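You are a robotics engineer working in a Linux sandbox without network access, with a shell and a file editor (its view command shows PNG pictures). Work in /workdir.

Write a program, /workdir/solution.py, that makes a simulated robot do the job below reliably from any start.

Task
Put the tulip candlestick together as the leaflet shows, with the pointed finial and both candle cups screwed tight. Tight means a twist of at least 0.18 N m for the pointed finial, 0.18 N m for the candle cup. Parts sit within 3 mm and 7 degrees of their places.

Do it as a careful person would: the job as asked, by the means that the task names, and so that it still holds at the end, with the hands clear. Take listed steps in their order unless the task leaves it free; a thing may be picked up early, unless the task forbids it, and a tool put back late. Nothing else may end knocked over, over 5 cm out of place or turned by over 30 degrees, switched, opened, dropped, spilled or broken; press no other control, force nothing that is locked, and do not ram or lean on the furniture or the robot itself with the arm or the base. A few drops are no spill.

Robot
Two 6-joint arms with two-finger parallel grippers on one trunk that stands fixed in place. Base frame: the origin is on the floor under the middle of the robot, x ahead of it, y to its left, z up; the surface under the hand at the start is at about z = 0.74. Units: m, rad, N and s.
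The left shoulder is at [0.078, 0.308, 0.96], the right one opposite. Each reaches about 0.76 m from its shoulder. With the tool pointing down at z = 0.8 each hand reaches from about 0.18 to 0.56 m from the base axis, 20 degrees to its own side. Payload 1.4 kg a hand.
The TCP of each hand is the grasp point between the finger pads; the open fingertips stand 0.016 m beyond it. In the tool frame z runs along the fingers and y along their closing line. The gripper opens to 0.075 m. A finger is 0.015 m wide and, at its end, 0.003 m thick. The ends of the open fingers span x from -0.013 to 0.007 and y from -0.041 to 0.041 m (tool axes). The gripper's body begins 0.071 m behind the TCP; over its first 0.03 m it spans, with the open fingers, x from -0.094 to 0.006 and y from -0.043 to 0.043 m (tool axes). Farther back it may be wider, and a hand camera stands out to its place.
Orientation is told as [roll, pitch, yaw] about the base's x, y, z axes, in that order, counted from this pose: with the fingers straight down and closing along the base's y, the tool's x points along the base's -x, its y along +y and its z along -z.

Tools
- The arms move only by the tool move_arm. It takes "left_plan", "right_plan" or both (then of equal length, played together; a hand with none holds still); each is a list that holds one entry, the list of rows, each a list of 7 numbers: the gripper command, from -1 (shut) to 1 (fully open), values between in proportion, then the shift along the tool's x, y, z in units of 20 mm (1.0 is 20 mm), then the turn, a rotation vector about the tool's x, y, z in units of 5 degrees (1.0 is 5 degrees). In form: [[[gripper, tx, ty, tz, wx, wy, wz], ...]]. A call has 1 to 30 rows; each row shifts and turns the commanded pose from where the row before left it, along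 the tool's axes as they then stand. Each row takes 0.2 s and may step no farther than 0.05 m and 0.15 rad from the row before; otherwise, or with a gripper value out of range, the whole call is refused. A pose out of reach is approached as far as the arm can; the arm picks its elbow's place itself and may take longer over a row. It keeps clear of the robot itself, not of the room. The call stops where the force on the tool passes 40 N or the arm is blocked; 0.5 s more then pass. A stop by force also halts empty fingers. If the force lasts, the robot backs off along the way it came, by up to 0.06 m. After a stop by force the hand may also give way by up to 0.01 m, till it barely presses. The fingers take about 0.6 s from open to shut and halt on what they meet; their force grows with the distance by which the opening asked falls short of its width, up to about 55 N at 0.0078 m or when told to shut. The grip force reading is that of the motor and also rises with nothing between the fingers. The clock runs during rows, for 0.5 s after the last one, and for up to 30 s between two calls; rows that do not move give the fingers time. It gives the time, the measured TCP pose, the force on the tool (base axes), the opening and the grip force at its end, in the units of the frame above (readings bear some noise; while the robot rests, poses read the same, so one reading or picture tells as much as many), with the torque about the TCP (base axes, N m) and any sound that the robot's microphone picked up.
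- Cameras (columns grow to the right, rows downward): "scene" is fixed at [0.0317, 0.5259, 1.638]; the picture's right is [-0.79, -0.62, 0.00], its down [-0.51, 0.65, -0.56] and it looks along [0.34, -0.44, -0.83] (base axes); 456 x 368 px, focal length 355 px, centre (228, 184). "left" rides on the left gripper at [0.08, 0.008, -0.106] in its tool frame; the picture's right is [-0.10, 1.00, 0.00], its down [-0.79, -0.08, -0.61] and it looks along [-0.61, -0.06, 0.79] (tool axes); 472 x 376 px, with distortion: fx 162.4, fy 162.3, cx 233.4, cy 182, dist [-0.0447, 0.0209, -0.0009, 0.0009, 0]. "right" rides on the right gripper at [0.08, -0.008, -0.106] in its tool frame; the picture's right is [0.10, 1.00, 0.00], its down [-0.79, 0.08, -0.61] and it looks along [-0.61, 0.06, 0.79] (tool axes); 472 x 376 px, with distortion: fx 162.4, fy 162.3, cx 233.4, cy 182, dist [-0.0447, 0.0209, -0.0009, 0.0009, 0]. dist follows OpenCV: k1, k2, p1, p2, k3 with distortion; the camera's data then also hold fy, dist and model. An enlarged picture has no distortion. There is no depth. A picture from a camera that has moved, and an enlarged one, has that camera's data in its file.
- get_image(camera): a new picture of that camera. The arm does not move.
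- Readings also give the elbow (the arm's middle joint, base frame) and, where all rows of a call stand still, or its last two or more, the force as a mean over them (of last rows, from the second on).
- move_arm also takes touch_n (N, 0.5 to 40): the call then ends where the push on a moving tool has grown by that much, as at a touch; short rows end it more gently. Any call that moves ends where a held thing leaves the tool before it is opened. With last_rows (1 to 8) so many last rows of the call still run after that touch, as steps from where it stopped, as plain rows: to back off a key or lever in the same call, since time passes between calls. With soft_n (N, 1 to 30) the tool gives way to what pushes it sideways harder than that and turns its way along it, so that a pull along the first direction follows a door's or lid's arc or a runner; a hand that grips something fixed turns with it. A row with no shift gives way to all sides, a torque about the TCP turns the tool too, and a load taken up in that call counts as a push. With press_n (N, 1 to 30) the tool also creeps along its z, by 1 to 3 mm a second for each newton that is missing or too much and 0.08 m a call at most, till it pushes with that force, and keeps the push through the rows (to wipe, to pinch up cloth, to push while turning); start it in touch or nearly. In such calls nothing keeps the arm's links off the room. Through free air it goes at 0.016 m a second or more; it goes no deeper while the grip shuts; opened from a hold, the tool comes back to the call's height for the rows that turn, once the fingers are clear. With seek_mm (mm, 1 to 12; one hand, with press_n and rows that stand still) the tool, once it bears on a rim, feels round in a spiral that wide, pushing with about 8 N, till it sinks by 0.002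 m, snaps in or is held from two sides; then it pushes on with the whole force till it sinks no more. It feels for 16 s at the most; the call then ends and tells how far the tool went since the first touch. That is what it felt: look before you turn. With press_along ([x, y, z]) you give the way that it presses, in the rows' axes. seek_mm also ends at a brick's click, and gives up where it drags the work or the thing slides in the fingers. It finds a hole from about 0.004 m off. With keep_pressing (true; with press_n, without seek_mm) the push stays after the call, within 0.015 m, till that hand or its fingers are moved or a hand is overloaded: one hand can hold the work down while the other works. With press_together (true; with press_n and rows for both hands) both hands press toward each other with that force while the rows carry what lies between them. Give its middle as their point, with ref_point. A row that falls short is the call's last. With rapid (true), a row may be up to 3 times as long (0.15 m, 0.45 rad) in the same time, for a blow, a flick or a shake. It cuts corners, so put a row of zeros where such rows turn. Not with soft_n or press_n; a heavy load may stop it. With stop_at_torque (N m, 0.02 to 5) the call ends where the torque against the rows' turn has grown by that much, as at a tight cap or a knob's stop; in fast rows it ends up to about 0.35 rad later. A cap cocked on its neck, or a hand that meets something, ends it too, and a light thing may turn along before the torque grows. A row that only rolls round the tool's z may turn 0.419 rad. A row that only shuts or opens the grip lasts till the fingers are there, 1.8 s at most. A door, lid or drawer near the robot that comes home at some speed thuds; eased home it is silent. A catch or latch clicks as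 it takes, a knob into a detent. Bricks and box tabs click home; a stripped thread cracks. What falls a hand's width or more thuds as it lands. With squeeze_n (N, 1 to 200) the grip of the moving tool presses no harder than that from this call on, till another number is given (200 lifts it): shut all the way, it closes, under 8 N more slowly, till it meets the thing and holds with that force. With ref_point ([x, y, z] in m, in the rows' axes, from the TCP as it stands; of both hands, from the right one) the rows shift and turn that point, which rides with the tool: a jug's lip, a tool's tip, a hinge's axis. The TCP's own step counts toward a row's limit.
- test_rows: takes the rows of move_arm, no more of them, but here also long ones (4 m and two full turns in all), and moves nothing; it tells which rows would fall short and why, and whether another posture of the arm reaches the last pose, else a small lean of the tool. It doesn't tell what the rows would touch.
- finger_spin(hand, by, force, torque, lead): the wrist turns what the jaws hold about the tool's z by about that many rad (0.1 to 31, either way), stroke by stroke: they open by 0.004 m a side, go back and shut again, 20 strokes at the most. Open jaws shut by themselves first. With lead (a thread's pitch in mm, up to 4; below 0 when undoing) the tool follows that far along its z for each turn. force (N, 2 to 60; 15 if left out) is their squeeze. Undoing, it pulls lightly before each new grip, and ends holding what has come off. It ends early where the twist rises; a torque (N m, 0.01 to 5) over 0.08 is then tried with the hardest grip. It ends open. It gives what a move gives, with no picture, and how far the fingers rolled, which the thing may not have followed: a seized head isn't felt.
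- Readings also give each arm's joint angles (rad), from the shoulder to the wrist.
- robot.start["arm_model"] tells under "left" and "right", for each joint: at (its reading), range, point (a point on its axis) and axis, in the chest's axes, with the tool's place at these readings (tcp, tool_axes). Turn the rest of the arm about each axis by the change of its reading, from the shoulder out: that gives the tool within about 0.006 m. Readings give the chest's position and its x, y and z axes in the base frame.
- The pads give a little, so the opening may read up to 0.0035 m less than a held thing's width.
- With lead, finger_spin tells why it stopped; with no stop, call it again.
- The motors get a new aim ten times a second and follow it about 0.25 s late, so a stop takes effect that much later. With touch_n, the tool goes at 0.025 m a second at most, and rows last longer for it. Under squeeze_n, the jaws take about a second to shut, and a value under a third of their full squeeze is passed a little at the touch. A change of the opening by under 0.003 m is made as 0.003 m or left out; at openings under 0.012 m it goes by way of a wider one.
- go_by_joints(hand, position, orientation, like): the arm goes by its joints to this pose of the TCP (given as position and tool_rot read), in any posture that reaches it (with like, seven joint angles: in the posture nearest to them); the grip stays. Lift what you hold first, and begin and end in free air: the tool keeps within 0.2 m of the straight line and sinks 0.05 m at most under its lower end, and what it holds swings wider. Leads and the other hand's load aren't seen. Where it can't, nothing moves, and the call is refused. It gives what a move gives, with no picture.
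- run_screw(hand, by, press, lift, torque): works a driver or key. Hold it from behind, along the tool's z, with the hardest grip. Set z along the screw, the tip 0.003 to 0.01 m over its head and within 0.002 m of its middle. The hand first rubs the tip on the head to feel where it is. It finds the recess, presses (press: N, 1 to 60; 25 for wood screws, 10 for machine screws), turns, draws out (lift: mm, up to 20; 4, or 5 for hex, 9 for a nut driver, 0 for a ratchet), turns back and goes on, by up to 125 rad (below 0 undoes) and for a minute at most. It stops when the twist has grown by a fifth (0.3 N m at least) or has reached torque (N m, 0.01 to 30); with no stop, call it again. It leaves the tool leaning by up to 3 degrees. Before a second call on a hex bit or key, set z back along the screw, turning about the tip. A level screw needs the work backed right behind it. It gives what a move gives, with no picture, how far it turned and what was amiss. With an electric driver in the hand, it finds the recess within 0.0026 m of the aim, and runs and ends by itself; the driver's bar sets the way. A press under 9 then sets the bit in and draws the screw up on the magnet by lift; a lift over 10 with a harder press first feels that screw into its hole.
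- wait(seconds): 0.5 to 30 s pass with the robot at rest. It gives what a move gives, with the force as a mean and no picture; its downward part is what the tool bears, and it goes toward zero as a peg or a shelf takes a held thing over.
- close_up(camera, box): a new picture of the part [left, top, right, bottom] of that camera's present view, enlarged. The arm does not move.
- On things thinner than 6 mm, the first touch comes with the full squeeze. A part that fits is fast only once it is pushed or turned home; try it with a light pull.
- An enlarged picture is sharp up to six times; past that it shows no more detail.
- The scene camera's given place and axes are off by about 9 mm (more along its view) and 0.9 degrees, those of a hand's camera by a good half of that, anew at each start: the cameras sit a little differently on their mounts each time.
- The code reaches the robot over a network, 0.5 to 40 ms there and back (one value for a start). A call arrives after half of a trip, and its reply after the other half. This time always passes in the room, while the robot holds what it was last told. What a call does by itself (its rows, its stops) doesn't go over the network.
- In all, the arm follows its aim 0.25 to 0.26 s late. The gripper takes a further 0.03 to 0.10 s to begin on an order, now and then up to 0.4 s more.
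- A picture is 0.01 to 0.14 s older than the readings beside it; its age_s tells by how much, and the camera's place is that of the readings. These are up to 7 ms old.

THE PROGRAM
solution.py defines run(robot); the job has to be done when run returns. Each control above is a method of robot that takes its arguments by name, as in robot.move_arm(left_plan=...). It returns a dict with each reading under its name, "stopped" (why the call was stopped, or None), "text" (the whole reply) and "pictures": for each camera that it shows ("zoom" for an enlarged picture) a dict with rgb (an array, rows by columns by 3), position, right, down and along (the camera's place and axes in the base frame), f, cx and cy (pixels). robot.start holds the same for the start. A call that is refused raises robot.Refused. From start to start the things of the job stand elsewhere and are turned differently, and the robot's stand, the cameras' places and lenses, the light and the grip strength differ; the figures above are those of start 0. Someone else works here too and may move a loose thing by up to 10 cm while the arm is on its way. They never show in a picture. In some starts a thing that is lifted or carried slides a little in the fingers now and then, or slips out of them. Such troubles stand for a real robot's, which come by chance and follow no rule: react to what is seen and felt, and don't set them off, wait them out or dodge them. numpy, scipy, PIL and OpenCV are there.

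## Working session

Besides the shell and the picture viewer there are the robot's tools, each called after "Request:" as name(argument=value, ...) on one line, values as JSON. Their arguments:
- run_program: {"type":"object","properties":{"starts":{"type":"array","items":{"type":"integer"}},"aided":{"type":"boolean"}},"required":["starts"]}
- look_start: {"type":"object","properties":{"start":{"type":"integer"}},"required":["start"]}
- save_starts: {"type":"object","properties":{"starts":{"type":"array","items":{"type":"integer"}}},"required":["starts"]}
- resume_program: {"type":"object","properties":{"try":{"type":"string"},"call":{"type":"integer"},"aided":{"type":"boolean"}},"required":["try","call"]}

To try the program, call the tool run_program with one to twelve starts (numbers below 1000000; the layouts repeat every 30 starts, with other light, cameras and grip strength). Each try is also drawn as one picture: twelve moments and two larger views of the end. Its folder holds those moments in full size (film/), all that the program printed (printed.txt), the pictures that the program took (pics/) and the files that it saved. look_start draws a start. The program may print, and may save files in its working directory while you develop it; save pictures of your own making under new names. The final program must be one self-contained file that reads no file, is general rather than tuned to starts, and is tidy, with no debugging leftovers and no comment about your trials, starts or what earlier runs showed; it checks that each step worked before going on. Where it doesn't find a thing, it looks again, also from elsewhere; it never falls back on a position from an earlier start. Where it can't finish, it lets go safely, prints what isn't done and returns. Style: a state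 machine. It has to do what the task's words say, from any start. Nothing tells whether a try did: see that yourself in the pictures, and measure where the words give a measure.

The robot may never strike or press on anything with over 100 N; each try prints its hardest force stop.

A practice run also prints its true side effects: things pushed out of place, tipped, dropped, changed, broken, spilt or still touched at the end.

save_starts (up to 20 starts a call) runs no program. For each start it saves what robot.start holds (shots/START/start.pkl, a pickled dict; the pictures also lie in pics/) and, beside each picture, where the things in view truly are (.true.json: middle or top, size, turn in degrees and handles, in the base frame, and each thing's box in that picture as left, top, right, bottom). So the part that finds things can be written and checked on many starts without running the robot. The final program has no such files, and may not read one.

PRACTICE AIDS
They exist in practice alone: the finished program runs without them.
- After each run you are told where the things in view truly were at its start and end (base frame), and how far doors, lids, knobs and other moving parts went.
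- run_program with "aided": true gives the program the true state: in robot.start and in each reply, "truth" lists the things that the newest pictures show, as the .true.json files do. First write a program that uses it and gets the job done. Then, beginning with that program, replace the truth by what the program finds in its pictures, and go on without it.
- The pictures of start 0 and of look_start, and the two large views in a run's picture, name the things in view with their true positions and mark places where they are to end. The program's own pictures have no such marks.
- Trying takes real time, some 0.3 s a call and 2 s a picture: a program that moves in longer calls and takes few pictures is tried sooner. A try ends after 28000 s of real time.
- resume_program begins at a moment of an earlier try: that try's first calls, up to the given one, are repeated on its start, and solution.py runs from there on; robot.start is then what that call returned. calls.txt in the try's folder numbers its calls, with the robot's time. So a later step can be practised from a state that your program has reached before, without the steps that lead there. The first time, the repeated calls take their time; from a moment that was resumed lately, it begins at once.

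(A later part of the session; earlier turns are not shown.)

Request:
run_program(starts=[1044,1045,1046,1047,1048,1049,1050,1051,1052,1053,1054,1055])

```text
start 1044: the program ran to its end; ended at 1099 s after 1136 calls; force stops 0; side effects: none; picture: runs/043_start1044/film.png
truly, at the start (base frame, m): candlestick foot middle [0.53, 0.02, 0.8], turned -122.0 degrees; red glass ball middle [0.324, 0.421, 0.767], turned -92.0 degrees; brass collar middle [0.321, 0.342, 0.758], turned -92.0 degrees; candlestick arm middle [0.432, 0.24, 0.764], turned -2.0 degrees; drip dish middle [0.514, 0.413, 0.754], turned -92.0 degrees; short candle middle [0.408, -0.26, 0.778], turned -92.0 degrees; tulip shade middle [0.513, -0.264, 0.792], turned -92.0 degrees; drip dish middle [0.541, 0.328, 0.754], turned -92.0 degrees; short candle middle [0.404, -0.372, 0.778], turned -92.0 degrees; tulip shade middle [0.509, -0.375, 0.792], turned -92.0 degrees; pointed finial middle [0.406, 0.338, 0.768], turned -92.0 degrees; candle cup middle [0.318, -0.257, 0.766], turned -92.0 degrees; candle cup middle [0.314, -0.368, 0.766], turned -92.0 degrees; left candlestick tray middle [0.436, 0.328, 0.747], turned -92.0 degrees; right candlestick tray middle [0.426, -0.316, 0.747], turned -92.0 degrees
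truly, at the end (base frame, m): candlestick foot middle [0.36, 0.02, 0.8], turned -104.0 degrees; red glass ball middle [0.36, 0.02, 0.789], turned -164.0 degrees; brass collar middle [0.36, 0.02, 0.822], turned -149.0 degrees; candlestick arm middle [0.36, 0.02, 0.852], turned -104.0 degrees; drip dish middle [0.34, -0.063, 0.856], turned 179.0 degrees; tulip shade middle [0.34, -0.062, 0.921], turned -54.0 degrees; drip dish middle [0.38, 0.103, 0.856], turned -130.0 degrees; tulip shade middle [0.381, 0.102, 0.921], turned -25.0 degrees; pointed finial middle [0.36, 0.02, 0.87], turned -157.0 degrees; candle cup middle [0.34, -0.063, 0.876], turned -67.0 degrees; candle cup middle [0.38, 0.102, 0.876], turned -32.0 degrees; right candlestick tray middle [0.426, -0.316, 0.747], turned -92.0 degrees; left candlestick tray middle [0.436, 0.328, 0.747], turned -92.0 degrees; yellow t-shirt middle [0.451, -0.609, 0.773], its own corners (two of the hem, then the upper outer ends) [[0.387, -0.604, 0.741], [0.425, -0.614, 0.741], [0.476, -0.702, 0.741], [0.401, -0.53, 0.741]], the middle of its top edge [0.548, -0.625, 0.741], 22% lying open
The candlestick is complete.

start 1045: the program ran to its end; ended at 1212 s after 1235 calls; force stops 0; side effects: none; picture: runs/043_start1045/film.png
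truly, at the start (base frame, m): candlestick foot middle [0.556, 0.083, 0.8], turned -94.0 degrees; red glass ball middle [0.36, 0.476, 0.767], turned -84.0 degrees; brass collar middle [0.369, 0.398, 0.758], turned -84.0 degrees; candlestick arm middle [0.494, 0.313, 0.764], turned 6.0 degrees; drip dish middle [0.549, 0.497, 0.754], turned -84.0 degrees; short candle middle [0.431, -0.225, 0.778], turned -90.0 degrees; tulip shade middle [0.536, -0.225, 0.792], turned -90.0 degrees; drip dish middle [0.588, 0.418, 0.754], turned -84.0 degrees; short candle middle [0.431, -0.337, 0.778], turned -90.0 degrees; tulip shade middle [0.536, -0.336, 0.792], turned -90.0 degrees; pointed finial middle [0.453, 0.407, 0.768], turned -84.0 degrees; candle cup middle [0.341, -0.225, 0.766], turned -90.0 degrees; candle cup middle [0.341, -0.337, 0.766], turned -90.0 degrees; right candlestick tray middle [0.451, -0.281, 0.747], turned -90.0 degrees; left candlestick tray middle [0.484, 0.401, 0.747], turned -84.0 degrees; yellow t-shirt middle [0.501, -0.559, 0.773], its own corners (two of the hem, then the upper outer ends) [[0.437, -0.554, 0.741], [0.475, -0.564, 0.741], [0.526, -0.652, 0.741], [0.451, -0.48, 0.741]], the middle of its top edge [0.598, -0.575, 0.741], 22% lying open
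truly, at the end (base frame, m): candlestick foot middle [0.348, 0.021, 0.8], turned -89.0 degrees; red glass ball middle [0.349, 0.021, 0.789], turned -156.0 degrees; brass collar middle [0.348, 0.021, 0.822], turned -149.0 degrees; candlestick arm middle [0.348, 0.021, 0.852], turned -89.0 degrees; drip dish middle [0.349, -0.065, 0.856], turned -158.0 degrees; tulip shade middle [0.347, 0.106, 0.921], turned -45.0 degrees; drip dish middle [0.347, 0.105, 0.856], turned -134.0 degrees; short candle middle [0.35, -0.064, 0.907], turned -44.0 degrees; tulip shade middle [0.349, -0.064, 0.921], turned -46.0 degrees; pointed finial middle [0.348, 0.021, 0.87], turned -159.0 degrees; candle cup middle [0.347, 0.106, 0.876], turned -91.0 degrees; candle cup middle [0.35, -0.064, 0.876], turned -53.0 degrees; right candlestick tray middle [0.451, -0.281, 0.747], turned -90.0 degrees; left candlestick tray middle [0.484, 0.401, 0.747], turned -84.0 degrees; yellow t-shirt middle [0.501, -0.559, 0.773], its own corners (two of the hem, then the upper outer ends) [[0.437, -0.554, 0.741], [0.475, -0.564, 0.741], [0.526, -0.652, 0.741], [0.451, -0.48, 0.741]], the middle of its top edge [0.598, -0.575, 0.741], 22% lying open
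Setback: the candle cup is not where it was
Setback: the right arm was stopped: stopped in row 5 (right hand): the held thing left the tool; the commanded pose is now the measured one
The candlestick is complete.

start 1046: the program ran to its end; ended at 1146 s after 1160 calls; force stops 0; side effects: none; picture: runs/043_start1046/film.png
truly, at the start (base frame, m): candlestick foot middle [0.595, 0.036, 0.8], turned -110.0 degrees; red glass ball middle [0.36, 0.421, 0.767], turned -97.0 degrees; brass collar middle [0.35, 0.343, 0.758], turned -97.0 degrees; candlestick arm middle [0.452, 0.232, 0.764], turned -7.0 degrees; drip dish middle [0.548, 0.398, 0.754], turned -97.0 degrees; short candle middle [0.427, -0.253, 0.778], turned -92.0 degrees; tulip shade middle [0.532, -0.256, 0.792], turned -92.0 degrees; drip dish middle [0.568, 0.311, 0.754], turned -97.0 degrees; short candle middle [0.424, -0.365, 0.778], turned -92.0 degrees; tulip shade middle [0.529, -0.368, 0.792], turned -92.0 degrees; pointed finial middle [0.434, 0.332, 0.768], turned -97.0 degrees; candle cup middle [0.337, -0.251, 0.766], turned -92.0 degrees; candle cup middle [0.334, -0.362, 0.766], turned -92.0 degrees; right candlestick tray middle [0.445, -0.309, 0.747], turned -92.0 degrees; left candlestick tray middle [0.463, 0.32, 0.747], turned -97.0 degrees
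truly, at the end (base frame, m): candlestick foot middle [0.338, 0.024, 0.8], turned -86.0 degrees; red glass ball middle [0.338, 0.024, 0.789], turned -163.0 degrees; brass collar middle [0.338, 0.024, 0.822], turned -152.0 degrees; candlestick arm middle [0.338, 0.024, 0.852], turned -86.0 degrees; drip dish middle [0.344, -0.061, 0.856], turned -159.0 degrees; tulip shade middle [0.344, -0.06, 0.921], turned -57.0 degrees; drip dish middle [0.332, 0.109, 0.856], turned -134.0 degrees; tulip shade middle [0.332, 0.109, 0.921], turned -28.0 degrees; pointed finial middle [0.338, 0.024, 0.87], turned -162.0 degrees; candle cup middle [0.343, -0.061, 0.876], turned -74.0 degrees; candle cup middle [0.332, 0.109, 0.876], turned -34.0 degrees; right candlestick tray middle [0.445, -0.309, 0.747], turned -92.0 degrees; left candlestick tray middle [0.463, 0.32, 0.747], turned -97.0 degrees; yellow t-shirt middle [0.501, -0.609, 0.773], its own corners (two of the hem, then the upper outer ends) [[0.437, -0.604, 0.741], [0.475, -0.614, 0.741], [0.526, -0.702, 0.741], [0.451, -0.53, 0.741]], the middle of its top edge [0.598, -0.625, 0.741], 22% lying open
The candlestick is complete.

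start 1047: the program ran to its end; ended at 1186 s after 1211 calls; force stops 0; side effects: none; picture: runs/043_start1047/film.png
truly, at the start (base frame, m): candlestick foot middle [0.574, 0.077, 0.8], turned -77.0 degrees; red glass ball middle [0.398, 0.455, 0.767], turned -99.0 degrees; brass collar middle [0.385, 0.377, 0.758], turned -99.0 degrees; candlestick arm middle [0.484, 0.262, 0.764], turned -9.0 degrees; drip dish middle [0.585, 0.425, 0.754], turned -99.0 degrees; short candle middle [0.447, -0.204, 0.778], turned -97.0 degrees; tulip shade middle [0.551, -0.217, 0.792], turned -97.0 degrees; drip dish middle [0.602, 0.338, 0.754], turned -99.0 degrees; short candle middle [0.433, -0.315, 0.778], turned -97.0 degrees; tulip shade middle [0.537, -0.328, 0.792], turned -97.0 degrees; pointed finial middle [0.469, 0.363, 0.768], turned -99.0 degrees; candle cup middle [0.358, -0.192, 0.766], turned -97.0 degrees; candle cup middle [0.344, -0.303, 0.766], turned -97.0 degrees; yellow t-shirt middle [0.501, -0.559, 0.773], its own corners (two of the hem, then the upper outer ends) [[0.437, -0.554, 0.741], [0.475, -0.564, 0.741], [0.526, -0.652, 0.741], [0.451, -0.48, 0.741]], the middle of its top edge [0.598, -0.575, 0.741], 22% lying open; left candlestick tray middle [0.497, 0.35, 0.747], turned -99.0 degrees; right candlestick tray middle [0.46, -0.262, 0.747], turned -97.0 degrees
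truly, at the end (base frame, m): candlestick foot middle [0.341, 0.018, 0.8], turned -97.0 degrees; red glass ball middle [0.342, 0.017, 0.789], turned -170.0 degrees; brass collar middle [0.342, 0.017, 0.822], turned -152.0 degrees; candlestick arm middle [0.341, 0.018, 0.852], turned -97.0 degrees; drip dish middle [0.332, -0.067, 0.856], turned 173.0 degrees; tulip shade middle [0.332, -0.067, 0.921], turned -65.0 degrees; drip dish middle [0.351, 0.102, 0.856], turned -139.0 degrees; tulip shade middle [0.351, 0.103, 0.921], turned -39.0 degrees; pointed finial middle [0.341, 0.018, 0.87], turned -169.0 degrees; candle cup middle [0.332, -0.067, 0.876], turned -87.0 degrees; candle cup middle [0.351, 0.102, 0.876], turned -53.0 degrees; right candlestick tray middle [0.46, -0.262, 0.747], turned -97.0 degrees; left candlestick tray middle [0.497, 0.35, 0.747], turned -99.0 degrees; yellow t-shirt middle [0.501, -0.559, 0.773], its own corners (two of the hem, then the upper outer ends) [[0.437, -0.554, 0.741], [0.475, -0.564, 0.741], [0.526, -0.652, 0.741], [0.451, -0.48, 0.741]], the middle of its top edge [0.598, -0.575, 0.741], 22% lying open
Setback: the left arm was stopped: stopped in row 5 (left hand): the held thing left the tool; the commanded pose is now the measured one
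The candlestick is complete.

start 1048: the program ran to its end; ended at 1165 s after 1191 calls; force stops 0; side effects: none; picture: runs/043_start1048/film.png
truly, at the start (base frame, m): candlestick foot middle [0.51, 0.044, 0.8], turned -69.0 degrees; red glass ball middle [0.298, 0.457, 0.767], turned -86.0 degrees; brass collar middle [0.304, 0.379, 0.758], turned -86.0 degrees; candlestick arm middle [0.425, 0.289, 0.764], turned 4.0 degrees; drip dish middle [0.488, 0.471, 0.754], turned -86.0 degrees; short candle middle [0.418, -0.217, 0.778], turned -92.0 degrees; tulip shade middle [0.523, -0.221, 0.792], turned -92.0 degrees; drip dish middle [0.523, 0.39, 0.754], turned -86.0 degrees; short candle middle [0.414, -0.329, 0.778], turned -92.0 degrees; tulip shade middle [0.519, -0.333, 0.792], turned -92.0 degrees; pointed finial middle [0.388, 0.385, 0.768], turned -86.0 degrees; candle cup middle [0.328, -0.214, 0.766], turned -92.0 degrees; candle cup middle [0.324, -0.325, 0.766], turned -92.0 degrees; left candlestick tray middle [0.419, 0.377, 0.747], turned -86.0 degrees; right candlestick tray middle [0.436, -0.274, 0.747], turned -92.0 degrees; yellow t-shirt middle [0.451, -0.559, 0.773], its own corners (two of the hem, then the upper outer ends) [[0.387, -0.554, 0.741], [0.425, -0.564, 0.741], [0.476, -0.652, 0.741], [0.401, -0.48, 0.741]], the middle of its top edge [0.548, -0.575, 0.741], 22% lying open
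truly, at the end (base frame, m): candlestick foot middle [0.349, 0.017, 0.8], turned -78.0 degrees; red glass ball middle [0.349, 0.017, 0.789], turned -162.0 degrees; brass collar middle [0.348, 0.017, 0.822], turned -151.0 degrees; candlestick arm middle [0.349, 0.017, 0.852], turned -79.0 degrees; drip dish middle [0.365, -0.067, 0.856], turned 161.0 degrees; tulip shade middle [0.365, -0.066, 0.921], turned -63.0 degrees; drip dish middle [0.332, 0.1, 0.856], turned -134.0 degrees; tulip shade middle [0.332, 0.101, 0.921], turned -32.0 degrees; pointed finial middle [0.349, 0.017, 0.87], turned -160.0 degrees; candle cup middle [0.365, -0.067, 0.876], turned -80.0 degrees; candle cup middle [0.332, 0.1, 0.876], turned -40.0 degrees; right candlestick tray middle [0.436, -0.274, 0.747], turned -92.0 degrees; left candlestick tray middle [0.419, 0.377, 0.747], turned -86.0 degrees; yellow t-shirt middle [0.451, -0.559, 0.773], its own corners (two of the hem, then the upper outer ends) [[0.387, -0.554, 0.741], [0.425, -0.564, 0.741], [0.476, -0.652, 0.741], [0.401, -0.48, 0.741]], the middle of its top edge [0.548, -0.575, 0.741], 22% lying open
Setback: the ball is not where it was
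The candlestick is complete.

start 1049: the program ran to its end; ended at 1199 s after 1219 calls; force stops 0; side effects: none; picture: runs/043_start1049/film.png
truly, at the start (base frame, m): candlestick foot middle [0.509, 0.058, 0.8], turned -126.0 degrees; red glass ball middle [0.323, 0.479, 0.767], turned -99.0 degrees; brass collar middle [0.311, 0.401, 0.758], turned -99.0 degrees; candlestick arm middle [0.41, 0.287, 0.764], turned -9.0 degrees; drip dish middle [0.511, 0.45, 0.754], turned -99.0 degrees; short candle middle [0.401, -0.223, 0.778], turned -94.0 degrees; tulip shade middle [0.506, -0.231, 0.792], turned -94.0 degrees; drip dish middle [0.528, 0.363, 0.754], turned -99.0 degrees; short candle middle [0.393, -0.334, 0.778], turned -94.0 degrees; tulip shade middle [0.497, -0.342, 0.792], turned -94.0 degrees; pointed finial middle [0.395, 0.388, 0.768], turned -99.0 degrees; candle cup middle [0.311, -0.216, 0.766], turned -94.0 degrees; candle cup middle [0.303, -0.327, 0.766], turned -94.0 degrees; left candlestick tray middle [0.423, 0.374, 0.747], turned -99.0 degrees; yellow t-shirt middle [0.451, -0.559, 0.773], its own corners (two of the hem, then the upper outer ends) [[0.387, -0.554, 0.741], [0.425, -0.564, 0.741], [0.476, -0.652, 0.741], [0.401, -0.48, 0.741]], the middle of its top edge [0.548, -0.575, 0.741], 22% lying open; right candlestick tray middle [0.417, -0.28, 0.747], turned -94.0 degrees
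truly, at the end (base frame, m): candlestick foot middle [0.337, 0.018, 0.8], turned -104.0 degrees; red glass ball middle [0.338, 0.017, 0.789], turned -178.0 degrees; brass collar middle [0.338, 0.017, 0.822], turned -166.0 degrees; candlestick arm middle [0.337, 0.018, 0.852], turned -104.0 degrees; drip dish middle [0.318, -0.066, 0.856], turned 172.0 degrees; short candle middle [0.317, -0.065, 0.907], turned -61.0 degrees; tulip shade middle [0.318, -0.065, 0.921], turned -59.0 degrees; drip dish middle [0.358, 0.101, 0.856], turned -139.0 degrees; tulip shade middle [0.358, 0.101, 0.921], turned -35.0 degrees; pointed finial middle [0.337, 0.018, 0.87], turned -174.0 degrees; candle cup middle [0.357, 0.1, 0.876], turned -72.0 degrees; candle cup middle [0.318, -0.065, 0.876], turned -72.0 degrees; right candlestick tray middle [0.417, -0.28, 0.747], turned -94.0 degrees; left candlestick tray middle [0.424, 0.374, 0.747], turned -99.0 degrees; yellow t-shirt middle [0.451, -0.559, 0.773], its own corners (two of the hem, then the upper outer ends) [[0.387, -0.554, 0.741], [0.425, -0.564, 0.741], [0.476, -0.652, 0.741], [0.401, -0.48, 0.741]], the middle of its top edge [0.548, -0.575, 0.741], 22% lying open
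Setback: the candle cup is not where it was
Setback: the right arm was stopped: stopped in row 4 (right hand): the held thing left the tool; the commanded pose is now the measured one
The candlestick is complete.

start 1050: the program ran to its end; ended at 1089 s after 1129 calls; force stops 0; side effects: none; picture: runs/043_start1050/film.png
truly, at the start (base frame, m): candlestick foot middle [0.457, 0.036, 0.8], turned -79.0 degrees; red glass ball middle [0.263, 0.465, 0.767], turned -86.0 degrees; brass collar middle [0.269, 0.386, 0.758], turned -86.0 degrees; candlestick arm middle [0.39, 0.297, 0.764], turned 4.0 degrees; drip dish middle [0.453, 0.479, 0.754], turned -86.0 degrees; short candle middle [0.373, -0.2, 0.778], turned -89.0 degrees; tulip shade middle [0.478, -0.198, 0.792], turned -89.0 degrees; drip dish middle [0.489, 0.397, 0.754], turned -86.0 degrees; short candle middle [0.375, -0.311, 0.778], turned -89.0 degrees; tulip shade middle [0.48, -0.31, 0.792], turned -89.0 degrees; pointed finial middle [0.354, 0.392, 0.768], turned -86.0 degrees; candle cup middle [0.283, -0.201, 0.766], turned -89.0 degrees; candle cup middle [0.285, -0.313, 0.766], turned -89.0 degrees; left candlestick tray middle [0.384, 0.385, 0.747], turned -86.0 degrees; right candlestick tray middle [0.394, -0.255, 0.747], turned -89.0 degrees; yellow t-shirt middle [0.401, -0.559, 0.773], its own corners (two of the hem, then the upper outer ends) [[0.337, -0.554, 0.741], [0.375, -0.564, 0.741], [0.426, -0.652, 0.741], [0.351, -0.48, 0.741]], the middle of its top edge [0.498, -0.575, 0.741], 22% lying open
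truly, at the end (base frame, m): candlestick foot middle [0.348, 0.02, 0.8], turned -80.0 degrees; red glass ball middle [0.349, 0.02, 0.789], turned -171.0 degrees; brass collar middle [0.349, 0.02, 0.822], turned -152.0 degrees; candlestick arm middle [0.349, 0.02, 0.852], turned -80.0 degrees; drip dish middle [0.363, -0.065, 0.856], turned -161.0 degrees; tulip shade middle [0.335, 0.104, 0.921], turned -46.0 degrees; drip dish middle [0.334, 0.103, 0.856], turned -135.0 degrees; tulip shade middle [0.364, -0.064, 0.921], turned -47.0 degrees; pointed finial middle [0.348, 0.02, 0.87], turned -165.0 degrees; candle cup middle [0.334, 0.104, 0.876], turned -64.0 degrees; candle cup middle [0.363, -0.064, 0.876], turned -54.0 degrees; right candlestick tray middle [0.394, -0.255, 0.747], turned -89.0 degrees; left candlestick tray middle [0.384, 0.385, 0.747], turned -86.0 degrees; yellow t-shirt middle [0.401, -0.559, 0.773], its own corners (two of the hem, then the upper outer ends) [[0.337, -0.554, 0.741], [0.375, -0.564, 0.741], [0.426, -0.652, 0.741], [0.351, -0.48, 0.741]], the middle of its top edge [0.498, -0.575, 0.741], 22% lying open
The candlestick is complete.

start 1051: the program ran to its end; ended at 1333 s after 1316 calls; force stops 0; side effects: none; picture: runs/043_start1051/film.png
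truly, at the start (base frame, m): candlestick foot middle [0.523, -0.059, 0.8], turned -69.0 degrees; red glass ball middle [0.354, 0.37, 0.767], turned -102.0 degrees; brass collar middle [0.338, 0.293, 0.758], turned -102.0 degrees; candlestick arm middle [0.431, 0.174, 0.764], turned -12.0 degrees; drip dish middle [0.54, 0.332, 0.754], turned -102.0 degrees; short candle middle [0.388, -0.298, 0.778], turned -91.0 degrees; tulip shade middle [0.493, -0.3, 0.792], turned -91.0 degrees; drip dish middle [0.553, 0.244, 0.754], turned -102.0 degrees; short candle middle [0.386, -0.41, 0.778], turned -91.0 degrees; tulip shade middle [0.491, -0.411, 0.792], turned -91.0 degrees; pointed finial middle [0.421, 0.276, 0.768], turned -102.0 degrees; candle cup middle [0.298, -0.297, 0.766], turned -91.0 degrees; candle cup middle [0.296, -0.408, 0.766], turned -91.0 degrees; right candlestick tray middle [0.407, -0.354, 0.747], turned -91.0 degrees; left candlestick tray middle [0.449, 0.26, 0.747], turned -102.0 degrees; yellow t-shirt middle [0.451, -0.659, 0.773], its own corners (two of the hem, then the upper outer ends) [[0.387, -0.654, 0.741], [0.425, -0.664, 0.741], [0.476, -0.752, 0.741], [0.401, -0.58, 0.741]], the middle of its top edge [0.548, -0.675, 0.741], 22% lying open
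truly, at the end (base frame, m): candlestick foot middle [0.342, -0.015, 0.8], turned -93.0 degrees; red glass ball middle [0.342, -0.015, 0.789], turned -165.0 degrees; brass collar middle [0.343, -0.015, 0.822], turned -156.0 degrees; candlestick arm middle [0.342, -0.015, 0.852], turned -93.0 degrees; drip dish middle [0.338, -0.1, 0.856], turned -180.0 degrees; tulip shade middle [0.338, -0.1, 0.921], turned -55.0 degrees; drip dish middle [0.347, 0.069, 0.856], turned -135.0 degrees; tulip shade middle [0.347, 0.069, 0.921], turned -21.0 degrees; pointed finial middle [0.342, -0.015, 0.87], turned -163.0 degrees; candle cup middle [0.338, -0.1, 0.876], turned -63.0 degrees; candle cup middle [0.347, 0.07, 0.876], turned -26.0 degrees; right candlestick tray middle [0.407, -0.354, 0.747], turned -91.0 degrees; left candlestick tray middle [0.449, 0.26, 0.747], turned -102.0 degrees; yellow t-shirt middle [0.451, -0.659, 0.773], its own corners (two of the hem, then the upper outer ends) [[0.387, -0.654, 0.741], [0.425, -0.664, 0.741], [0.476, -0.752, 0.741], [0.401, -0.58, 0.741]], the middle of its top edge [0.548, -0.675, 0.741], 22% lying open
Setback: the left arm was stopped: stopped in row 5 (left hand): the held thing left the tool; the commanded pose is now the measured one
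Setback: the left arm was stopped: stopped in row 6 (left hand): the held thing left the tool; the commanded pose is now the measured one
Setback: the right arm cannot reach that far
Setback: the shade has to be taken anew
The candlestick is complete.

start 1052: the program ran to its end; ended at 1155 s after 1191 calls; force stops 0; side effects: none; picture: runs/043_start1052/film.png
truly, at the start (base frame, m): candlestick foot middle [0.493, 0.089, 0.8], turned -90.0 degrees; red glass ball middle [0.237, 0.466, 0.767], turned -80.0 degrees; brass collar middle [0.251, 0.389, 0.758], turned -80.0 degrees; candlestick arm middle [0.381, 0.313, 0.764], turned 10.0 degrees; drip dish middle [0.424, 0.5, 0.754], turned -80.0 degrees; short candle middle [0.356, -0.204, 0.778], turned -88.0 degrees; tulip shade middle [0.461, -0.2, 0.792], turned -88.0 degrees; drip dish middle [0.468, 0.423, 0.754], turned -80.0 degrees; short candle middle [0.361, -0.316, 0.778], turned -88.0 degrees; tulip shade middle [0.466, -0.312, 0.792], turned -88.0 degrees; pointed finial middle [0.334, 0.404, 0.768], turned -80.0 degrees; candle cup middle [0.266, -0.208, 0.766], turned -88.0 degrees; candle cup middle [0.271, -0.32, 0.766], turned -88.0 degrees; right candlestick tray middle [0.379, -0.259, 0.747], turned -88.0 degrees; left candlestick tray middle [0.365, 0.4, 0.747], turned -80.0 degrees; yellow t-shirt middle [0.401, -0.559, 0.773], its own corners (two of the hem, then the upper outer ends) [[0.337, -0.554, 0.741], [0.375, -0.564, 0.741], [0.426, -0.652, 0.741], [0.351, -0.48, 0.741]], the middle of its top edge [0.498, -0.575, 0.741], 22% lying open
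truly, at the end (base frame, m): candlestick foot middle [0.339, 0.017, 0.8], turned -94.0 degrees; red glass ball middle [0.339, 0.017, 0.789], turned -171.0 degrees; brass collar middle [0.339, 0.017, 0.822], turned -153.0 degrees; candlestick arm middle [0.339, 0.017, 0.852], turned -95.0 degrees; drip dish middle [0.331, -0.068, 0.856], turned 175.0 degrees; tulip shade middle [0.347, 0.102, 0.921], turned -51.0 degrees; drip dish middle [0.347, 0.102, 0.856], turned -133.0 degrees; tulip shade middle [0.332, -0.068, 0.921], turned -46.0 degrees; pointed finial middle [0.339, 0.017, 0.87], turned -162.0 degrees; candle cup middle [0.346, 0.102, 0.876], turned 50.0 degrees; candle cup middle [0.332, -0.068, 0.876], turned -51.0 degrees; right candlestick tray middle [0.379, -0.259, 0.747], turned -88.0 degrees; left candlestick tray middle [0.365, 0.4, 0.747], turned -80.0 degrees; yellow t-shirt middle [0.401, -0.559, 0.773], its own corners (two of the hem, then the upper outer ends) [[0.337, -0.554, 0.741], [0.375, -0.564, 0.741], [0.426, -0.652, 0.741], [0.351, -0.48, 0.741]], the middle of its top edge [0.498, -0.575, 0.741], 22% lying open
The candlestick is complete.

start 1053: the program ran to its end; ended at 1165 s after 1135 calls; force stops 0; side effects: none; picture: runs/043_start1053/film.png
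truly, at the start (base frame, m): candlestick foot middle [0.557, 0.041, 0.8], turned -114.0 degrees; red glass ball middle [0.38, 0.478, 0.767], turned -103.0 degrees; brass collar middle [0.362, 0.401, 0.758], turned -103.0 degrees; candlestick arm middle [0.451, 0.279, 0.764], turned -13.0 degrees; drip dish middle [0.565, 0.434, 0.754], turned -103.0 degrees; short candle middle [0.442, -0.205, 0.778], turned -86.0 degrees; tulip shade middle [0.546, -0.198, 0.792], turned -86.0 degrees; drip dish middle [0.575, 0.345, 0.754], turned -103.0 degrees; short candle middle [0.449, -0.316, 0.778], turned -86.0 degrees; tulip shade middle [0.553, -0.309, 0.792], turned -86.0 degrees; pointed finial middle [0.444, 0.381, 0.768], turned -103.0 degrees; candle cup middle [0.352, -0.21, 0.766], turned -86.0 degrees; candle cup middle [0.359, -0.322, 0.766], turned -86.0 degrees; right candlestick tray middle [0.465, -0.259, 0.747], turned -86.0 degrees; left candlestick tray middle [0.471, 0.365, 0.747], turned -103.0 degrees; yellow t-shirt middle [0.501, -0.559, 0.773], its own corners (two of the hem, then the upper outer ends) [[0.437, -0.554, 0.741], [0.475, -0.564, 0.741], [0.526, -0.652, 0.741], [0.451, -0.48, 0.741]], the middle of its top edge [0.598, -0.575, 0.741], 22% lying open
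truly, at the end (base frame, m): candlestick foot middle [0.338, 0.022, 0.8], turned -94.0 degrees; red glass ball middle [0.339, 0.022, 0.789], turned -177.0 degrees; brass collar middle [0.338, 0.023, 0.822], turned -166.0 degrees; candlestick arm middle [0.338, 0.022, 0.852], turned -95.0 degrees; drip dish middle [0.332, -0.064, 0.856], turned 170.0 degrees; tulip shade middle [0.346, 0.107, 0.921], turned -45.0 degrees; drip dish middle [0.346, 0.106, 0.856], turned -142.0 degrees; short candle middle [0.331, -0.063, 0.907], turned -42.0 degrees; tulip shade middle [0.331, -0.062, 0.921], turned -44.0 degrees; pointed finial middle [0.338, 0.022, 0.87], turned -173.0 degrees; candle cup middle [0.345, 0.106, 0.876], turned -60.0 degrees; candle cup middle [0.331, -0.063, 0.876], turned -49.0 degrees; right candlestick tray middle [0.465, -0.259, 0.747], turned -86.0 degrees; left candlestick tray middle [0.471, 0.365, 0.747], turned -103.0 degrees; yellow t-shirt middle [0.501, -0.559, 0.773], its own corners (two of the hem, then the upper outer ends) [[0.437, -0.554, 0.741], [0.475, -0.564, 0.741], [0.526, -0.652, 0.741], [0.451, -0.48, 0.741]], the middle of its top edge [0.598, -0.575, 0.741], 22% lying open
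The candlestick is complete.

start 1054: the program ran to its end; ended at 1158 s after 1189 calls; force stops 0; side effects: none; picture: runs/043_start1054/film.png
truly, at the start (base frame, m): candlestick foot middle [0.477, 0.087, 0.8], turned -70.0 degrees; red glass ball middle [0.268, 0.444, 0.767], turned -82.0 degrees; brass collar middle [0.278, 0.366, 0.758], turned -82.0 degrees; candlestick arm middle [0.405, 0.284, 0.764], turned 8.0 degrees; drip dish middle [0.456, 0.469, 0.754], turned -82.0 degrees; short candle middle [0.367, -0.199, 0.778], turned -86.0 degrees; tulip shade middle [0.472, -0.192, 0.792], turned -86.0 degrees; drip dish middle [0.497, 0.39, 0.754], turned -82.0 degrees; short candle middle [0.375, -0.311, 0.778], turned -86.0 degrees; tulip shade middle [0.48, -0.303, 0.792], turned -86.0 degrees; pointed finial middle [0.363, 0.377, 0.768], turned -82.0 degrees; candle cup middle [0.277, -0.206, 0.766], turned -86.0 degrees; candle cup middle [0.285, -0.317, 0.766], turned -86.0 degrees; right candlestick tray middle [0.391, -0.254, 0.747], turned -86.0 degrees; left candlestick tray middle [0.393, 0.372, 0.747], turned -82.0 degrees; yellow t-shirt middle [0.401, -0.559, 0.773], its own corners (two of the hem, then the upper outer ends) [[0.337, -0.554, 0.741], [0.375, -0.564, 0.741], [0.426, -0.652, 0.741], [0.351, -0.48, 0.741]], the middle of its top edge [0.498, -0.575, 0.741], 22% lying open
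truly, at the end (base frame, m): candlestick foot middle [0.343, 0.015, 0.8], turned -82.0 degrees; red glass ball middle [0.343, 0.015, 0.789], turned -158.0 degrees; brass collar middle [0.343, 0.016, 0.822], turned -149.0 degrees; candlestick arm middle [0.342, 0.015, 0.852], turned -82.0 degrees; drip dish middle [0.353, -0.069, 0.856], turned 161.0 degrees; tulip shade middle [0.331, 0.1, 0.921], turned -47.0 degrees; drip dish middle [0.331, 0.098, 0.856], turned -134.0 degrees; tulip shade middle [0.354, -0.069, 0.921], turned -48.0 degrees; pointed finial middle [0.343, 0.015, 0.87], turned -159.0 degrees; candle cup middle [0.331, 0.099, 0.876], turned -61.0 degrees; candle cup middle [0.354, -0.069, 0.876], turned -50.0 degrees; right candlestick tray middle [0.391, -0.254, 0.747], turned -86.0 degrees; left candlestick tray middle [0.393, 0.372, 0.747], turned -82.0 degrees; yellow t-shirt middle [0.401, -0.559, 0.773], its own corners (two of the hem, then the upper outer ends) [[0.337, -0.554, 0.741], [0.375, -0.564, 0.741], [0.426, -0.652, 0.741], [0.351, -0.48, 0.741]], the middle of its top edge [0.498, -0.575, 0.741], 22% lying open
Setback: the ball is not where it was
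The candlestick is complete.

start 1055: the program ran to its end; ended at 1269 s after 1357 calls; force stops 0; side effects: none; picture: runs/043_start1055/film.png
truly, at the start (base frame, m): candlestick foot middle [0.572, 0.057, 0.8], turned -77.0 degrees; red glass ball middle [0.342, 0.48, 0.767], turned -86.0 degrees; brass collar middle [0.347, 0.401, 0.758], turned -86.0 degrees; candlestick arm middle [0.468, 0.311, 0.764], turned 4.0 degrees; drip dish middle [0.531, 0.492, 0.754], turned -86.0 degrees; short candle middle [0.453, -0.214, 0.778], turned -79.0 degrees; tulip shade middle [0.556, -0.194, 0.792], turned -79.0 degrees; drip dish middle [0.567, 0.411, 0.754], turned -86.0 degrees; short candle middle [0.474, -0.324, 0.778], turned -79.0 degrees; tulip shade middle [0.577, -0.304, 0.792], turned -79.0 degrees; pointed finial middle [0.432, 0.406, 0.768], turned -86.0 degrees; candle cup middle [0.365, -0.231, 0.766], turned -79.0 degrees; candle cup middle [0.385, -0.34, 0.766], turned -79.0 degrees; left candlestick tray middle [0.462, 0.399, 0.747], turned -86.0 degrees; right candlestick tray middle [0.483, -0.265, 0.747], turned -79.0 degrees
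truly, at the end (base frame, m): candlestick foot middle [0.377, 0.066, 0.8], turned -93.0 degrees; red glass ball middle [0.377, 0.066, 0.789], turned -158.0 degrees; brass collar middle [0.377, 0.065, 0.822], turned -144.0 degrees; candlestick arm middle [0.376, 0.065, 0.852], turned -93.0 degrees; drip dish middle [0.372, -0.02, 0.856], turned -136.0 degrees; short candle middle [0.453, -0.214, 0.778], turned -79.0 degrees; tulip shade middle [0.556, -0.194, 0.792], turned -79.0 degrees; drip dish middle [0.38, 0.15, 0.856], turned -125.0 degrees; short candle middle [0.474, -0.324, 0.778], turned -79.0 degrees; tulip shade middle [0.577, -0.304, 0.792], turned -79.0 degrees; pointed finial middle [0.377, 0.066, 0.87], turned -155.0 degrees; candle cup middle [0.381, 0.15, 0.876], turned -46.0 degrees; candle cup middle [0.372, -0.02, 0.88], turned -30.0 degrees; right candlestick tray middle [0.483, -0.265, 0.747], turned -79.0 degrees; left candlestick tray middle [0.462, 0.399, 0.747], turned -86.0 degrees; yellow t-shirt middle [0.501, -0.559, 0.773], its own corners (two of the hem, then the upper outer ends) [[0.437, -0.554, 0.741], [0.475, -0.564, 0.741], [0.526, -0.652, 0.741], [0.451, -0.48, 0.741]], the middle of its top edge [0.598, -0.575, 0.741], 22% lying open
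Setback: the candlestick is not where it was
Setback: the candlestick is not where it was
Setback: the candlestick is not where it was
Setback: the candle cup is out of reach for screwing
Setback: the candle cup is out of reach for screwing
Setback: the candle cup is out of reach for screwing
Setback: the candle cup is out of reach for screwing
Setback: the candle cup is out of reach for screwing
Setback: the candle cup is out of reach for screwing
Setback: the candle cup is out of reach for screwing
Setback: the candle cup is out of reach for screwing
Setback: the candle cup is out of reach for screwing
Setback: the candle cup is out of reach for screwing
Setback: the candle cup is out of reach for screwing
Setback: the candle cup is out of reach for screwing
Not done: candle cup, candle, candle, shade, shade.
```

View /workdir/runs/043_start1055/film.png

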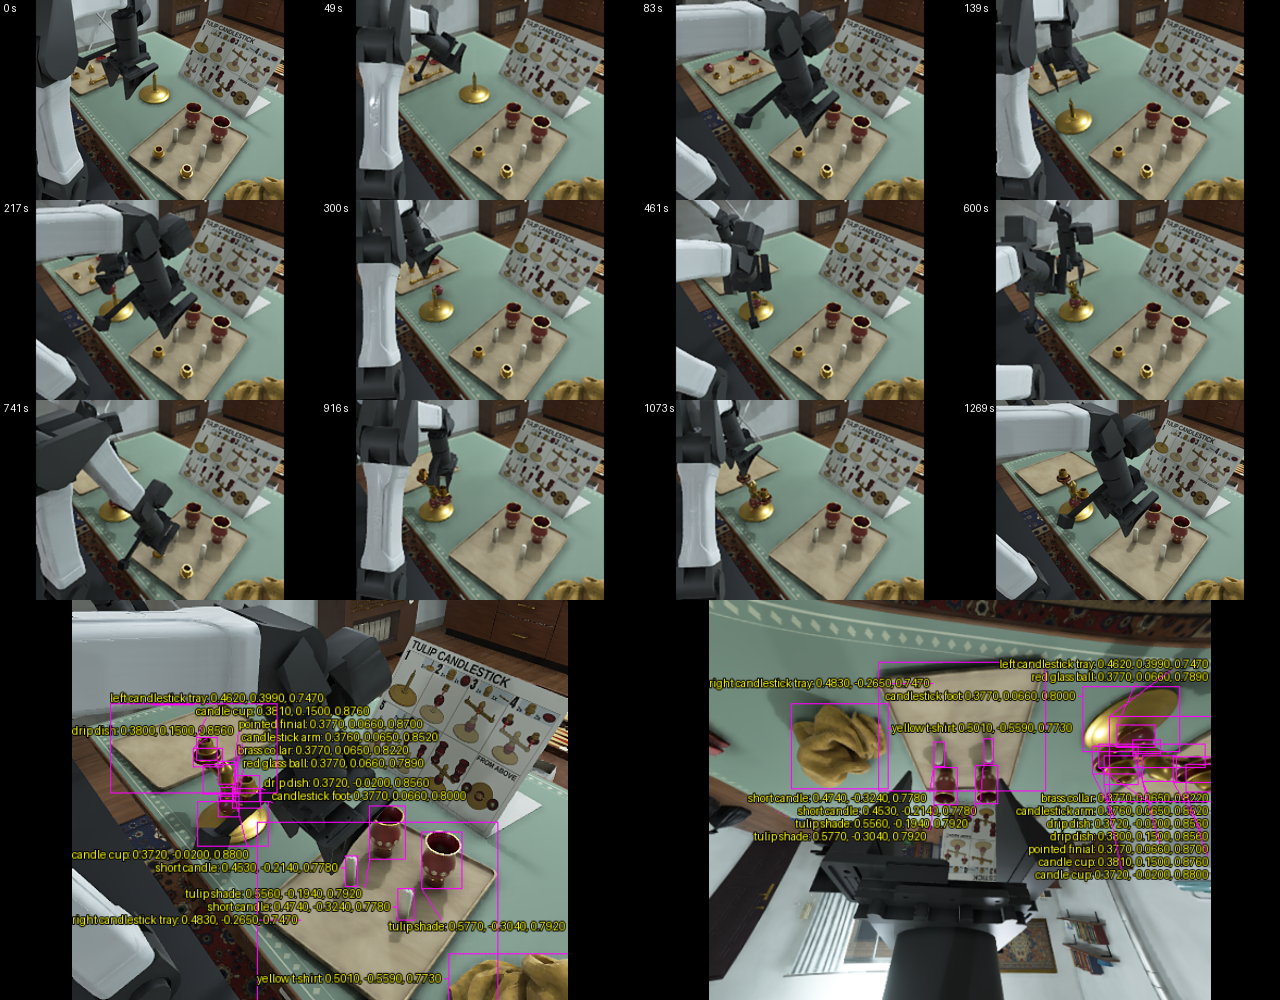

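```bash
cd /workdir; ls runs/043_start1055; ls runs/043_start1055/pics | wc -l; head -c 3000 runs/043_start1055/calls.txt; cat runs/043_start1055/printed.txt; cat tmp/sheet.py; cat sol_dev.py; cat dev.py
```

```text
calls.txt
film
film.png
pics
printed.txt
solution.py
1286
1 1.8 s move_arm
2 2.8 s wait
3 2.8 s get_image
4 2.8 s get_image
5 2.9 s close_up
6 5.0 s move_arm
7 6.0 s wait
8 6.0 s get_image
9 6.0 s get_image
10 6.1 s close_up
11 8.2 s move_arm
12 9.2 s wait
13 9.2 s get_image
14 9.2 s close_up
15 9.5 s close_up
16 11.9 s move_arm
17 12.9 s wait
18 12.9 s get_image
19 13.0 s close_up
20 13.2 s close_up
21 15.2 s move_arm
22 16.2 s wait
23 16.2 s get_image
24 16.3 s close_up
25 16.6 s close_up
26 19.2 s move_arm
27 20.2 s wait
28 20.2 s get_image
29 20.2 s close_up
30 20.5 s close_up
31 23.1 s move_arm
32 24.1 s wait
33 24.1 s get_image
34 24.1 s close_up
35 24.4 s close_up
36 26.8 s move_arm
37 27.8 s wait
38 27.8 s get_image
39 27.9 s close_up
40 28.1 s close_up
41 30.9 s move_arm
42 31.9 s wait
43 35.0 s move_arm
44 36.0 s wait
45 36.0 s get_image
46 36.1 s close_up
47 36.3 s close_up
48 37.9 s move_arm
49 39.0 s wait
50 40.0 s wait
51 40.0 s get_image
52 40.0 s close_up
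53 40.3 s close_up
54 42.9 s move_arm
55 43.9 s wait
56 44.9 s wait
57 44.9 s get_image
58 44.9 s close_up
59 45.2 s close_up
60 47.8 s move_arm
61 48.8 s wait
62 48.8 s get_image
63 48.9 s close_up
64 49.1 s close_up
65 54.1 s move_arm
66 55.1 s wait
67 56.5 s move_arm
68 57.5 s wait
69 57.5 s get_image
70 57.6 s close_up
71 57.8 s close_up
72 58.1 s close_up
73 58.4 s close_up
74 58.6 s close_up
75 58.7 s close_up
76 58.9 s close_up
77 59.0 s close_up
78 59.1 s close_up
79 59.3 s close_up
80 61.2 s move_arm
81 62.2 s wait
82 62.2 s get_image
83 62.3 s close_up
84 62.6 s close_up
85 62.9 s close_up
86 63.2 s close_up
87 63.4 s close_up
88 63.5 s close_up
89 65.4 s move_arm
90 66.4 s wait
91 67.8 s move_arm
92 68.8 s wait
93 68.8 s get_image
94 68.8 s close_up
95 69.0 s close_up
96 69.2 s close_up
97 69.4 s close_up
98 69.7 s close_up
99 69.8 s close_up
100 70.0 s close_up
101 70.1 s close_up
102 70.3 s close_up
103 70.5 s close_up
104 70.6 s close_up
105 70.8 s close_up
106 72.5 s move_arm
107 73.6 s wait
108 73.6 s get_image
109 73.6 s close_up
110 73.9 s close_up
111 74.1 s close_up
112 76.0 s move_arm
113 77.1 s wait
114 79.4 s move_arm
115 80.4 s wait
116 80.4 s get_image
117 83.2 s move_arm
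118 84.2 s wait
119 84.2 s get_image
120 84.2 s close_up
121 86.1 s move_arm
122 87.2 s move_arm
123 88.3 s move_arm
124 89.5 s move_arm
125 90.6 s move_arm
126 90.6 s get_image
127 90.6 s close_up
128 92.0 s move_arm
129 93.1 s move_arm
130 94.2 s move_arm
131 95.3 s move_arm
132 95.3 s get_image
133 95.4 s close_up
134 96.8 s move_arm
135 97.9 s move_arm
136 99.0 s move_arm
137 100.1 s move_arm
138 101.2 s move_arm
139 102.5 s move_arm
140 107.7 s move_arm
141 108.6 s move_arm
142 110.5 s move_arm
143 111.5 s move_arm
144 113.0 s move_arm
145 114.5 s move_arm
146 115.5 s wait
147 115.5 s get_image
148 115.5 s close_up
149 115.8 s close_up
150 117.9 s move_arm
151 118.9 s wait
152 118.9 s get_image
153 119.0 s close_up
154 119.2 s close_up
155 122.5 s move_arm
156 123.5 s wait
157 123.5 s get_image
158 123.5 s close_up
159 123.8 s close_up
160Setback: the candlestick is not where it was
Setback: the candlestick is not where it was
Setback: the candlestick is not where it was
Setback: the candle cup is out of reach for screwing
Setback: the candle cup is out of reach for screwing
Setback: the candle cup is out of reach for screwing
Setback: the candle cup is out of reach for screwing
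Setback: the candle cup is out of reach for screwing
Setback: the candle cup is out of reach for screwing
Setback: the candle cup is out of reach for screwing
Setback: the candle cup is out of reach for screwing
Setback: the candle cup is out of reach for screwing
Setback: the candle cup is out of reach for screwing
Setback: the candle cup is out of reach for screwing
Setback: the candle cup is out of reach for screwing
Not done: candle cup, candle, candle, shade, shade.
import cv2,numpy as np,glob,sys,os
d=sys.argv[1]; a,b=int(sys.argv[2]),int(sys.argv[3]); pat=sys.argv[4] if len(sys.argv)>4 else ''; w=int(sys.argv[5]) if len(sys.argv)>5 else 200
fs=sorted((int(os.path.basename(f).split('_')[0]),f) for f in glob.glob(f'{d}/pics/*{pat}.png'))
ims=[]
for n,f in fs:
    if a<=n<=b:
        im=cv2.resize(cv2.imread(f),(w,w*4//5),interpolation=cv2.INTER_AREA); cv2.putText(im,str(n),(3,14),0,0.5,(0,255,255),1); ims.append(im)
c=1600//w
while len(ims)%c: ims.append(ims[0]*0)
cv2.imwrite('/workdir/tmp/m.png',np.vstack([np.hstack(ims[i:i+c]) for i in range(0,len(ims),c)])); print(len(ims))
import sys; sys.path.insert(0,'/workdir')
import dev
def run(robot): dev.live(robot)
"""Development harness: logging, recording, replay, resume."""
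import sys, os, pickle, time, io, json, glob, traceback
import numpy as np, cv2
sys.path.insert(0,'/workdir')
import main as M
from main import *
np.set_printoptions(precision=1,suppress=True,linewidth=200)
class S: robot=None; n=0; t=0; truth=[]; job=None; fits=[]; shots=0
def mm(v): return (np.array(v)*1e3).round(1)
def log(*a): print(f'[{S.n} {S.t:.0f}s]',*a)
def pack(r):
    r=dict(r)
    if 'pictures' in r: r['pictures']={k:{**p,'rgb':cv2.imencode('.png',np.asarray(p['rgb']),[cv2.IMWRITE_PNG_COMPRESSION,1])[1]} for k,p in r['pictures'].items()}
    return r
def unpack(r):
    if 'pictures' in r: r['pictures']={k:{**p,'rgb':cv2.imdecode(p['rgb'],1)} for k,p in r['pictures'].items()}
    return r
class Tap:
    def __init__(s,robot,start=None,record=True):
        s.r=robot; s.start=start or robot.start; s.Refused=robot.Refused
        s.f=open('rec.pkl','wb') if record else None
        if s.f: pickle.dump(('start',{},pack(s.start)),s.f)
    def __getattr__(s,name):
        def call(**k):
            try: r=getattr(s.r,name)(**k)
            except s.Refused as e:
                if s.f: pickle.dump((name,k,str(e)),s.f); s.f.flush()
                raise
            S.n+=1; S.t=r.get('t',S.t)
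            if r.get('truth') is not None: S.truth=r['truth']
            if s.f: pickle.dump((name,k,pack(r)),s.f); s.f.flush()
            if name not in('get_image','close_up'):
                ex=[l for l in r['text'].split('\n') if l.strip() and not l.startswith(('t:','left_','right_','chest ')) and 'allow' not in l]
                if ex: log('TEXT',' | '.join(ex)[:330])
            return r
        return call
class End(BaseException): pass
class Replay:
    class Refused(Exception): pass
    def __init__(s,d,skip=0,stop=10**9):
        s.f=open(d+'/rec.pkl','rb'); s.start=unpack(pickle.load(s.f)[2]); s.stop=stop
        while skip>0: skip-=not isinstance(pickle.load(s.f)[2],str)
    def __getattr__(s,name):
        def call(**k):
            if S.n>=s.stop: raise End('stop')
            try: n,kk,r=pickle.load(s.f)
            except EOFError: raise End('eof')
            if n!=name: raise End(f'replay has {n}, asked {name}')
            if os.environ.get('SAME'):
                assert kk.keys()==k.keys(),(kk.keys(),k.keys())
                for key in k:
                    if k[key]!=kk[key] and (np.shape(k[key])!=np.shape(kk[key]) or np.abs(np.subtract(k[key],kk[key])).max()>1e-3): raise End(f'differs {key} {S.n}')
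            if isinstance(r,str): raise s.Refused(r)
            return unpack(r)
        return call
NAMED={k:v for k,v in vars(M).items() if isinstance(v,Kind)}; NAMED.update({f'step{i}':s for i,s in enumerate(STEPS)})
class P(pickle.Pickler):
    def persistent_id(s,o):
        if isinstance(o,Tap): return 'robot'
        if isinstance(o,(Kind,Step)): return next(k for k,v in NAMED.items() if v is o)
class U(pickle.Unpickler):
    def persistent_load(s,k): return S.robot if k=='robot' else NAMED[k]
def overlay(view,bodies,screens=Shape(),level=-1,text='',crop=True):
    pic=view.pictures[level]; im=cv2.resize(pic.rgb.clip(0,255).astype(np.uint8),None,fx=2,fy=2,interpolation=cv2.INTER_CUBIC)
    for k,b in enumerate(bodies):
        o=sum((x.solids() for x in bodies if x is not b),screens)
        for _,_,uv,_,_ in view.sight(b.solids(),o,[pic]):
            for u,v in uv*2+0.5: cv2.circle(im,(int(round(u)),int(round(v))),1,[(0,255,255),(0,255,0),(255,0,255)][k%3],-1)
    cv2.putText(im,text,(5,28),0,0.9,(255,255,0),2); return im
def show(name,views,bodies,screens=Shape(),text='',levels=(-1,)):
    os.makedirs('ov',exist_ok=True)
    im=np.hstack([overlay(v,bodies,screens,l,text) for v in views for l in levels if l<len(v.pictures)])
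    cv2.imwrite(f'ov/{S.n:04d}_{name}.jpg',im[...,::-1],[cv2.IMWRITE_JPEG_QUALITY,80])
def true_of(kind,T):
    c=[t for t in S.truth if t['name'].endswith(kind.name)]; mid=apply(T,kind.middle)
    return min(c,key=lambda t:np.linalg.norm(np.array(t['centre'])-mid)) if c else None
def versus(kind,T):
    t=true_of(kind,T)
    if t is None: return '(no truth)'
    return f"err{mm(apply(T,kind.middle)-t['centre'])}"+(f" yaw{np.degrees(wrap(heading(T[:3,0])-t['yaw']*DEG,np.pi)):.1f}" if kind in(ARM,FOOT) else '')+(f" tilt{t['tilt']}" if t['tilt'] else '')
def after(owner,name):
    def deco(f):
        old=getattr(owner,name)
        def new(*a,**k):
            r=old(*a,**k); f(r,*a,**k); return r
        new.__name__=name; setattr(owner,name,new)
    return deco
def states(names):
    for name in names:
        def wrapit(name):
            old=getattr(Job,name)
            def new(self):
                log('==',name,self.step.kind.name if self.steps else '',f'real {time.time()-S.t0:.0f}')
                if S.save:
                    os.makedirs('st',exist_ok=True); P(open(f'st/{S.n:04d}_{name}.pkl','wb')).dump(self)
                return old(self)
            new.__name__=name; setattr(Job,name,new)
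        if hasattr(Job,name): wrapit(name)
def go(robot,state=None,save=True):
    import hooks
    S.t0=time.time(); S.save=save
    if state:
        d=os.path.dirname(os.path.dirname(state)); n,name=os.path.basename(state)[:-4].split('_',1); S.n=int(n)
        S.robot=Tap(robot,Replay(d).start,save)
        if save: open('first','w').write(n)
        S.job=U(open(state,'rb')).load(); first=getattr(S.job,name)
    else:
        S.robot=Tap(robot,None,save); S.job=Job(S.robot); first=None
    if first:
        def once(): del S.job.prepare; return first
        S.job.prepare=once
    try: S.job.run()
    except Exception: traceback.print_exc(file=sys.stdout)
    log('END',f'real {time.time()-S.t0:.0f}')
def live(robot):
    out=sys.stdout; sys.stdout=open('log.txt','w',buffering=1)
    import hooks
    go(robot,None if len(robot.start.get('pictures',{}))==3 and robot.start.get('t',9)<1 else open('/workdir/resume.txt').read().strip())
    sys.stdout=out
    L=open('log.txt').read().split('\n')
    print('\n'.join(l[:70] for l in L if l.startswith(('Not ','The ','Trace')) or l.startswith('Setback') and 'injected' not in l or 'END' in l))
def replay(d,state=None,stop=10**9):
    d=os.path.abspath(d); first=int(open(d+'/first').read()) if os.path.exists(d+'/first') else 0
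    if state is not None: state=sorted(glob.glob(f'{d}/st/{state:04d}_*'),key=os.path.getmtime)[0]
    R=Replay(d,int(os.path.basename(state)[:4])-first if state else 0,stop); os.makedirs('/workdir/tmp/rp',exist_ok=True); os.chdir('/workdir/tmp/rp')
    try: go(R,state,False)
    except End as e: print('replay ended:',e)
if __name__=='__main__':
    import dev
    dev.replay(sys.argv[1],*[int(a) for a in sys.argv[2:]])
```

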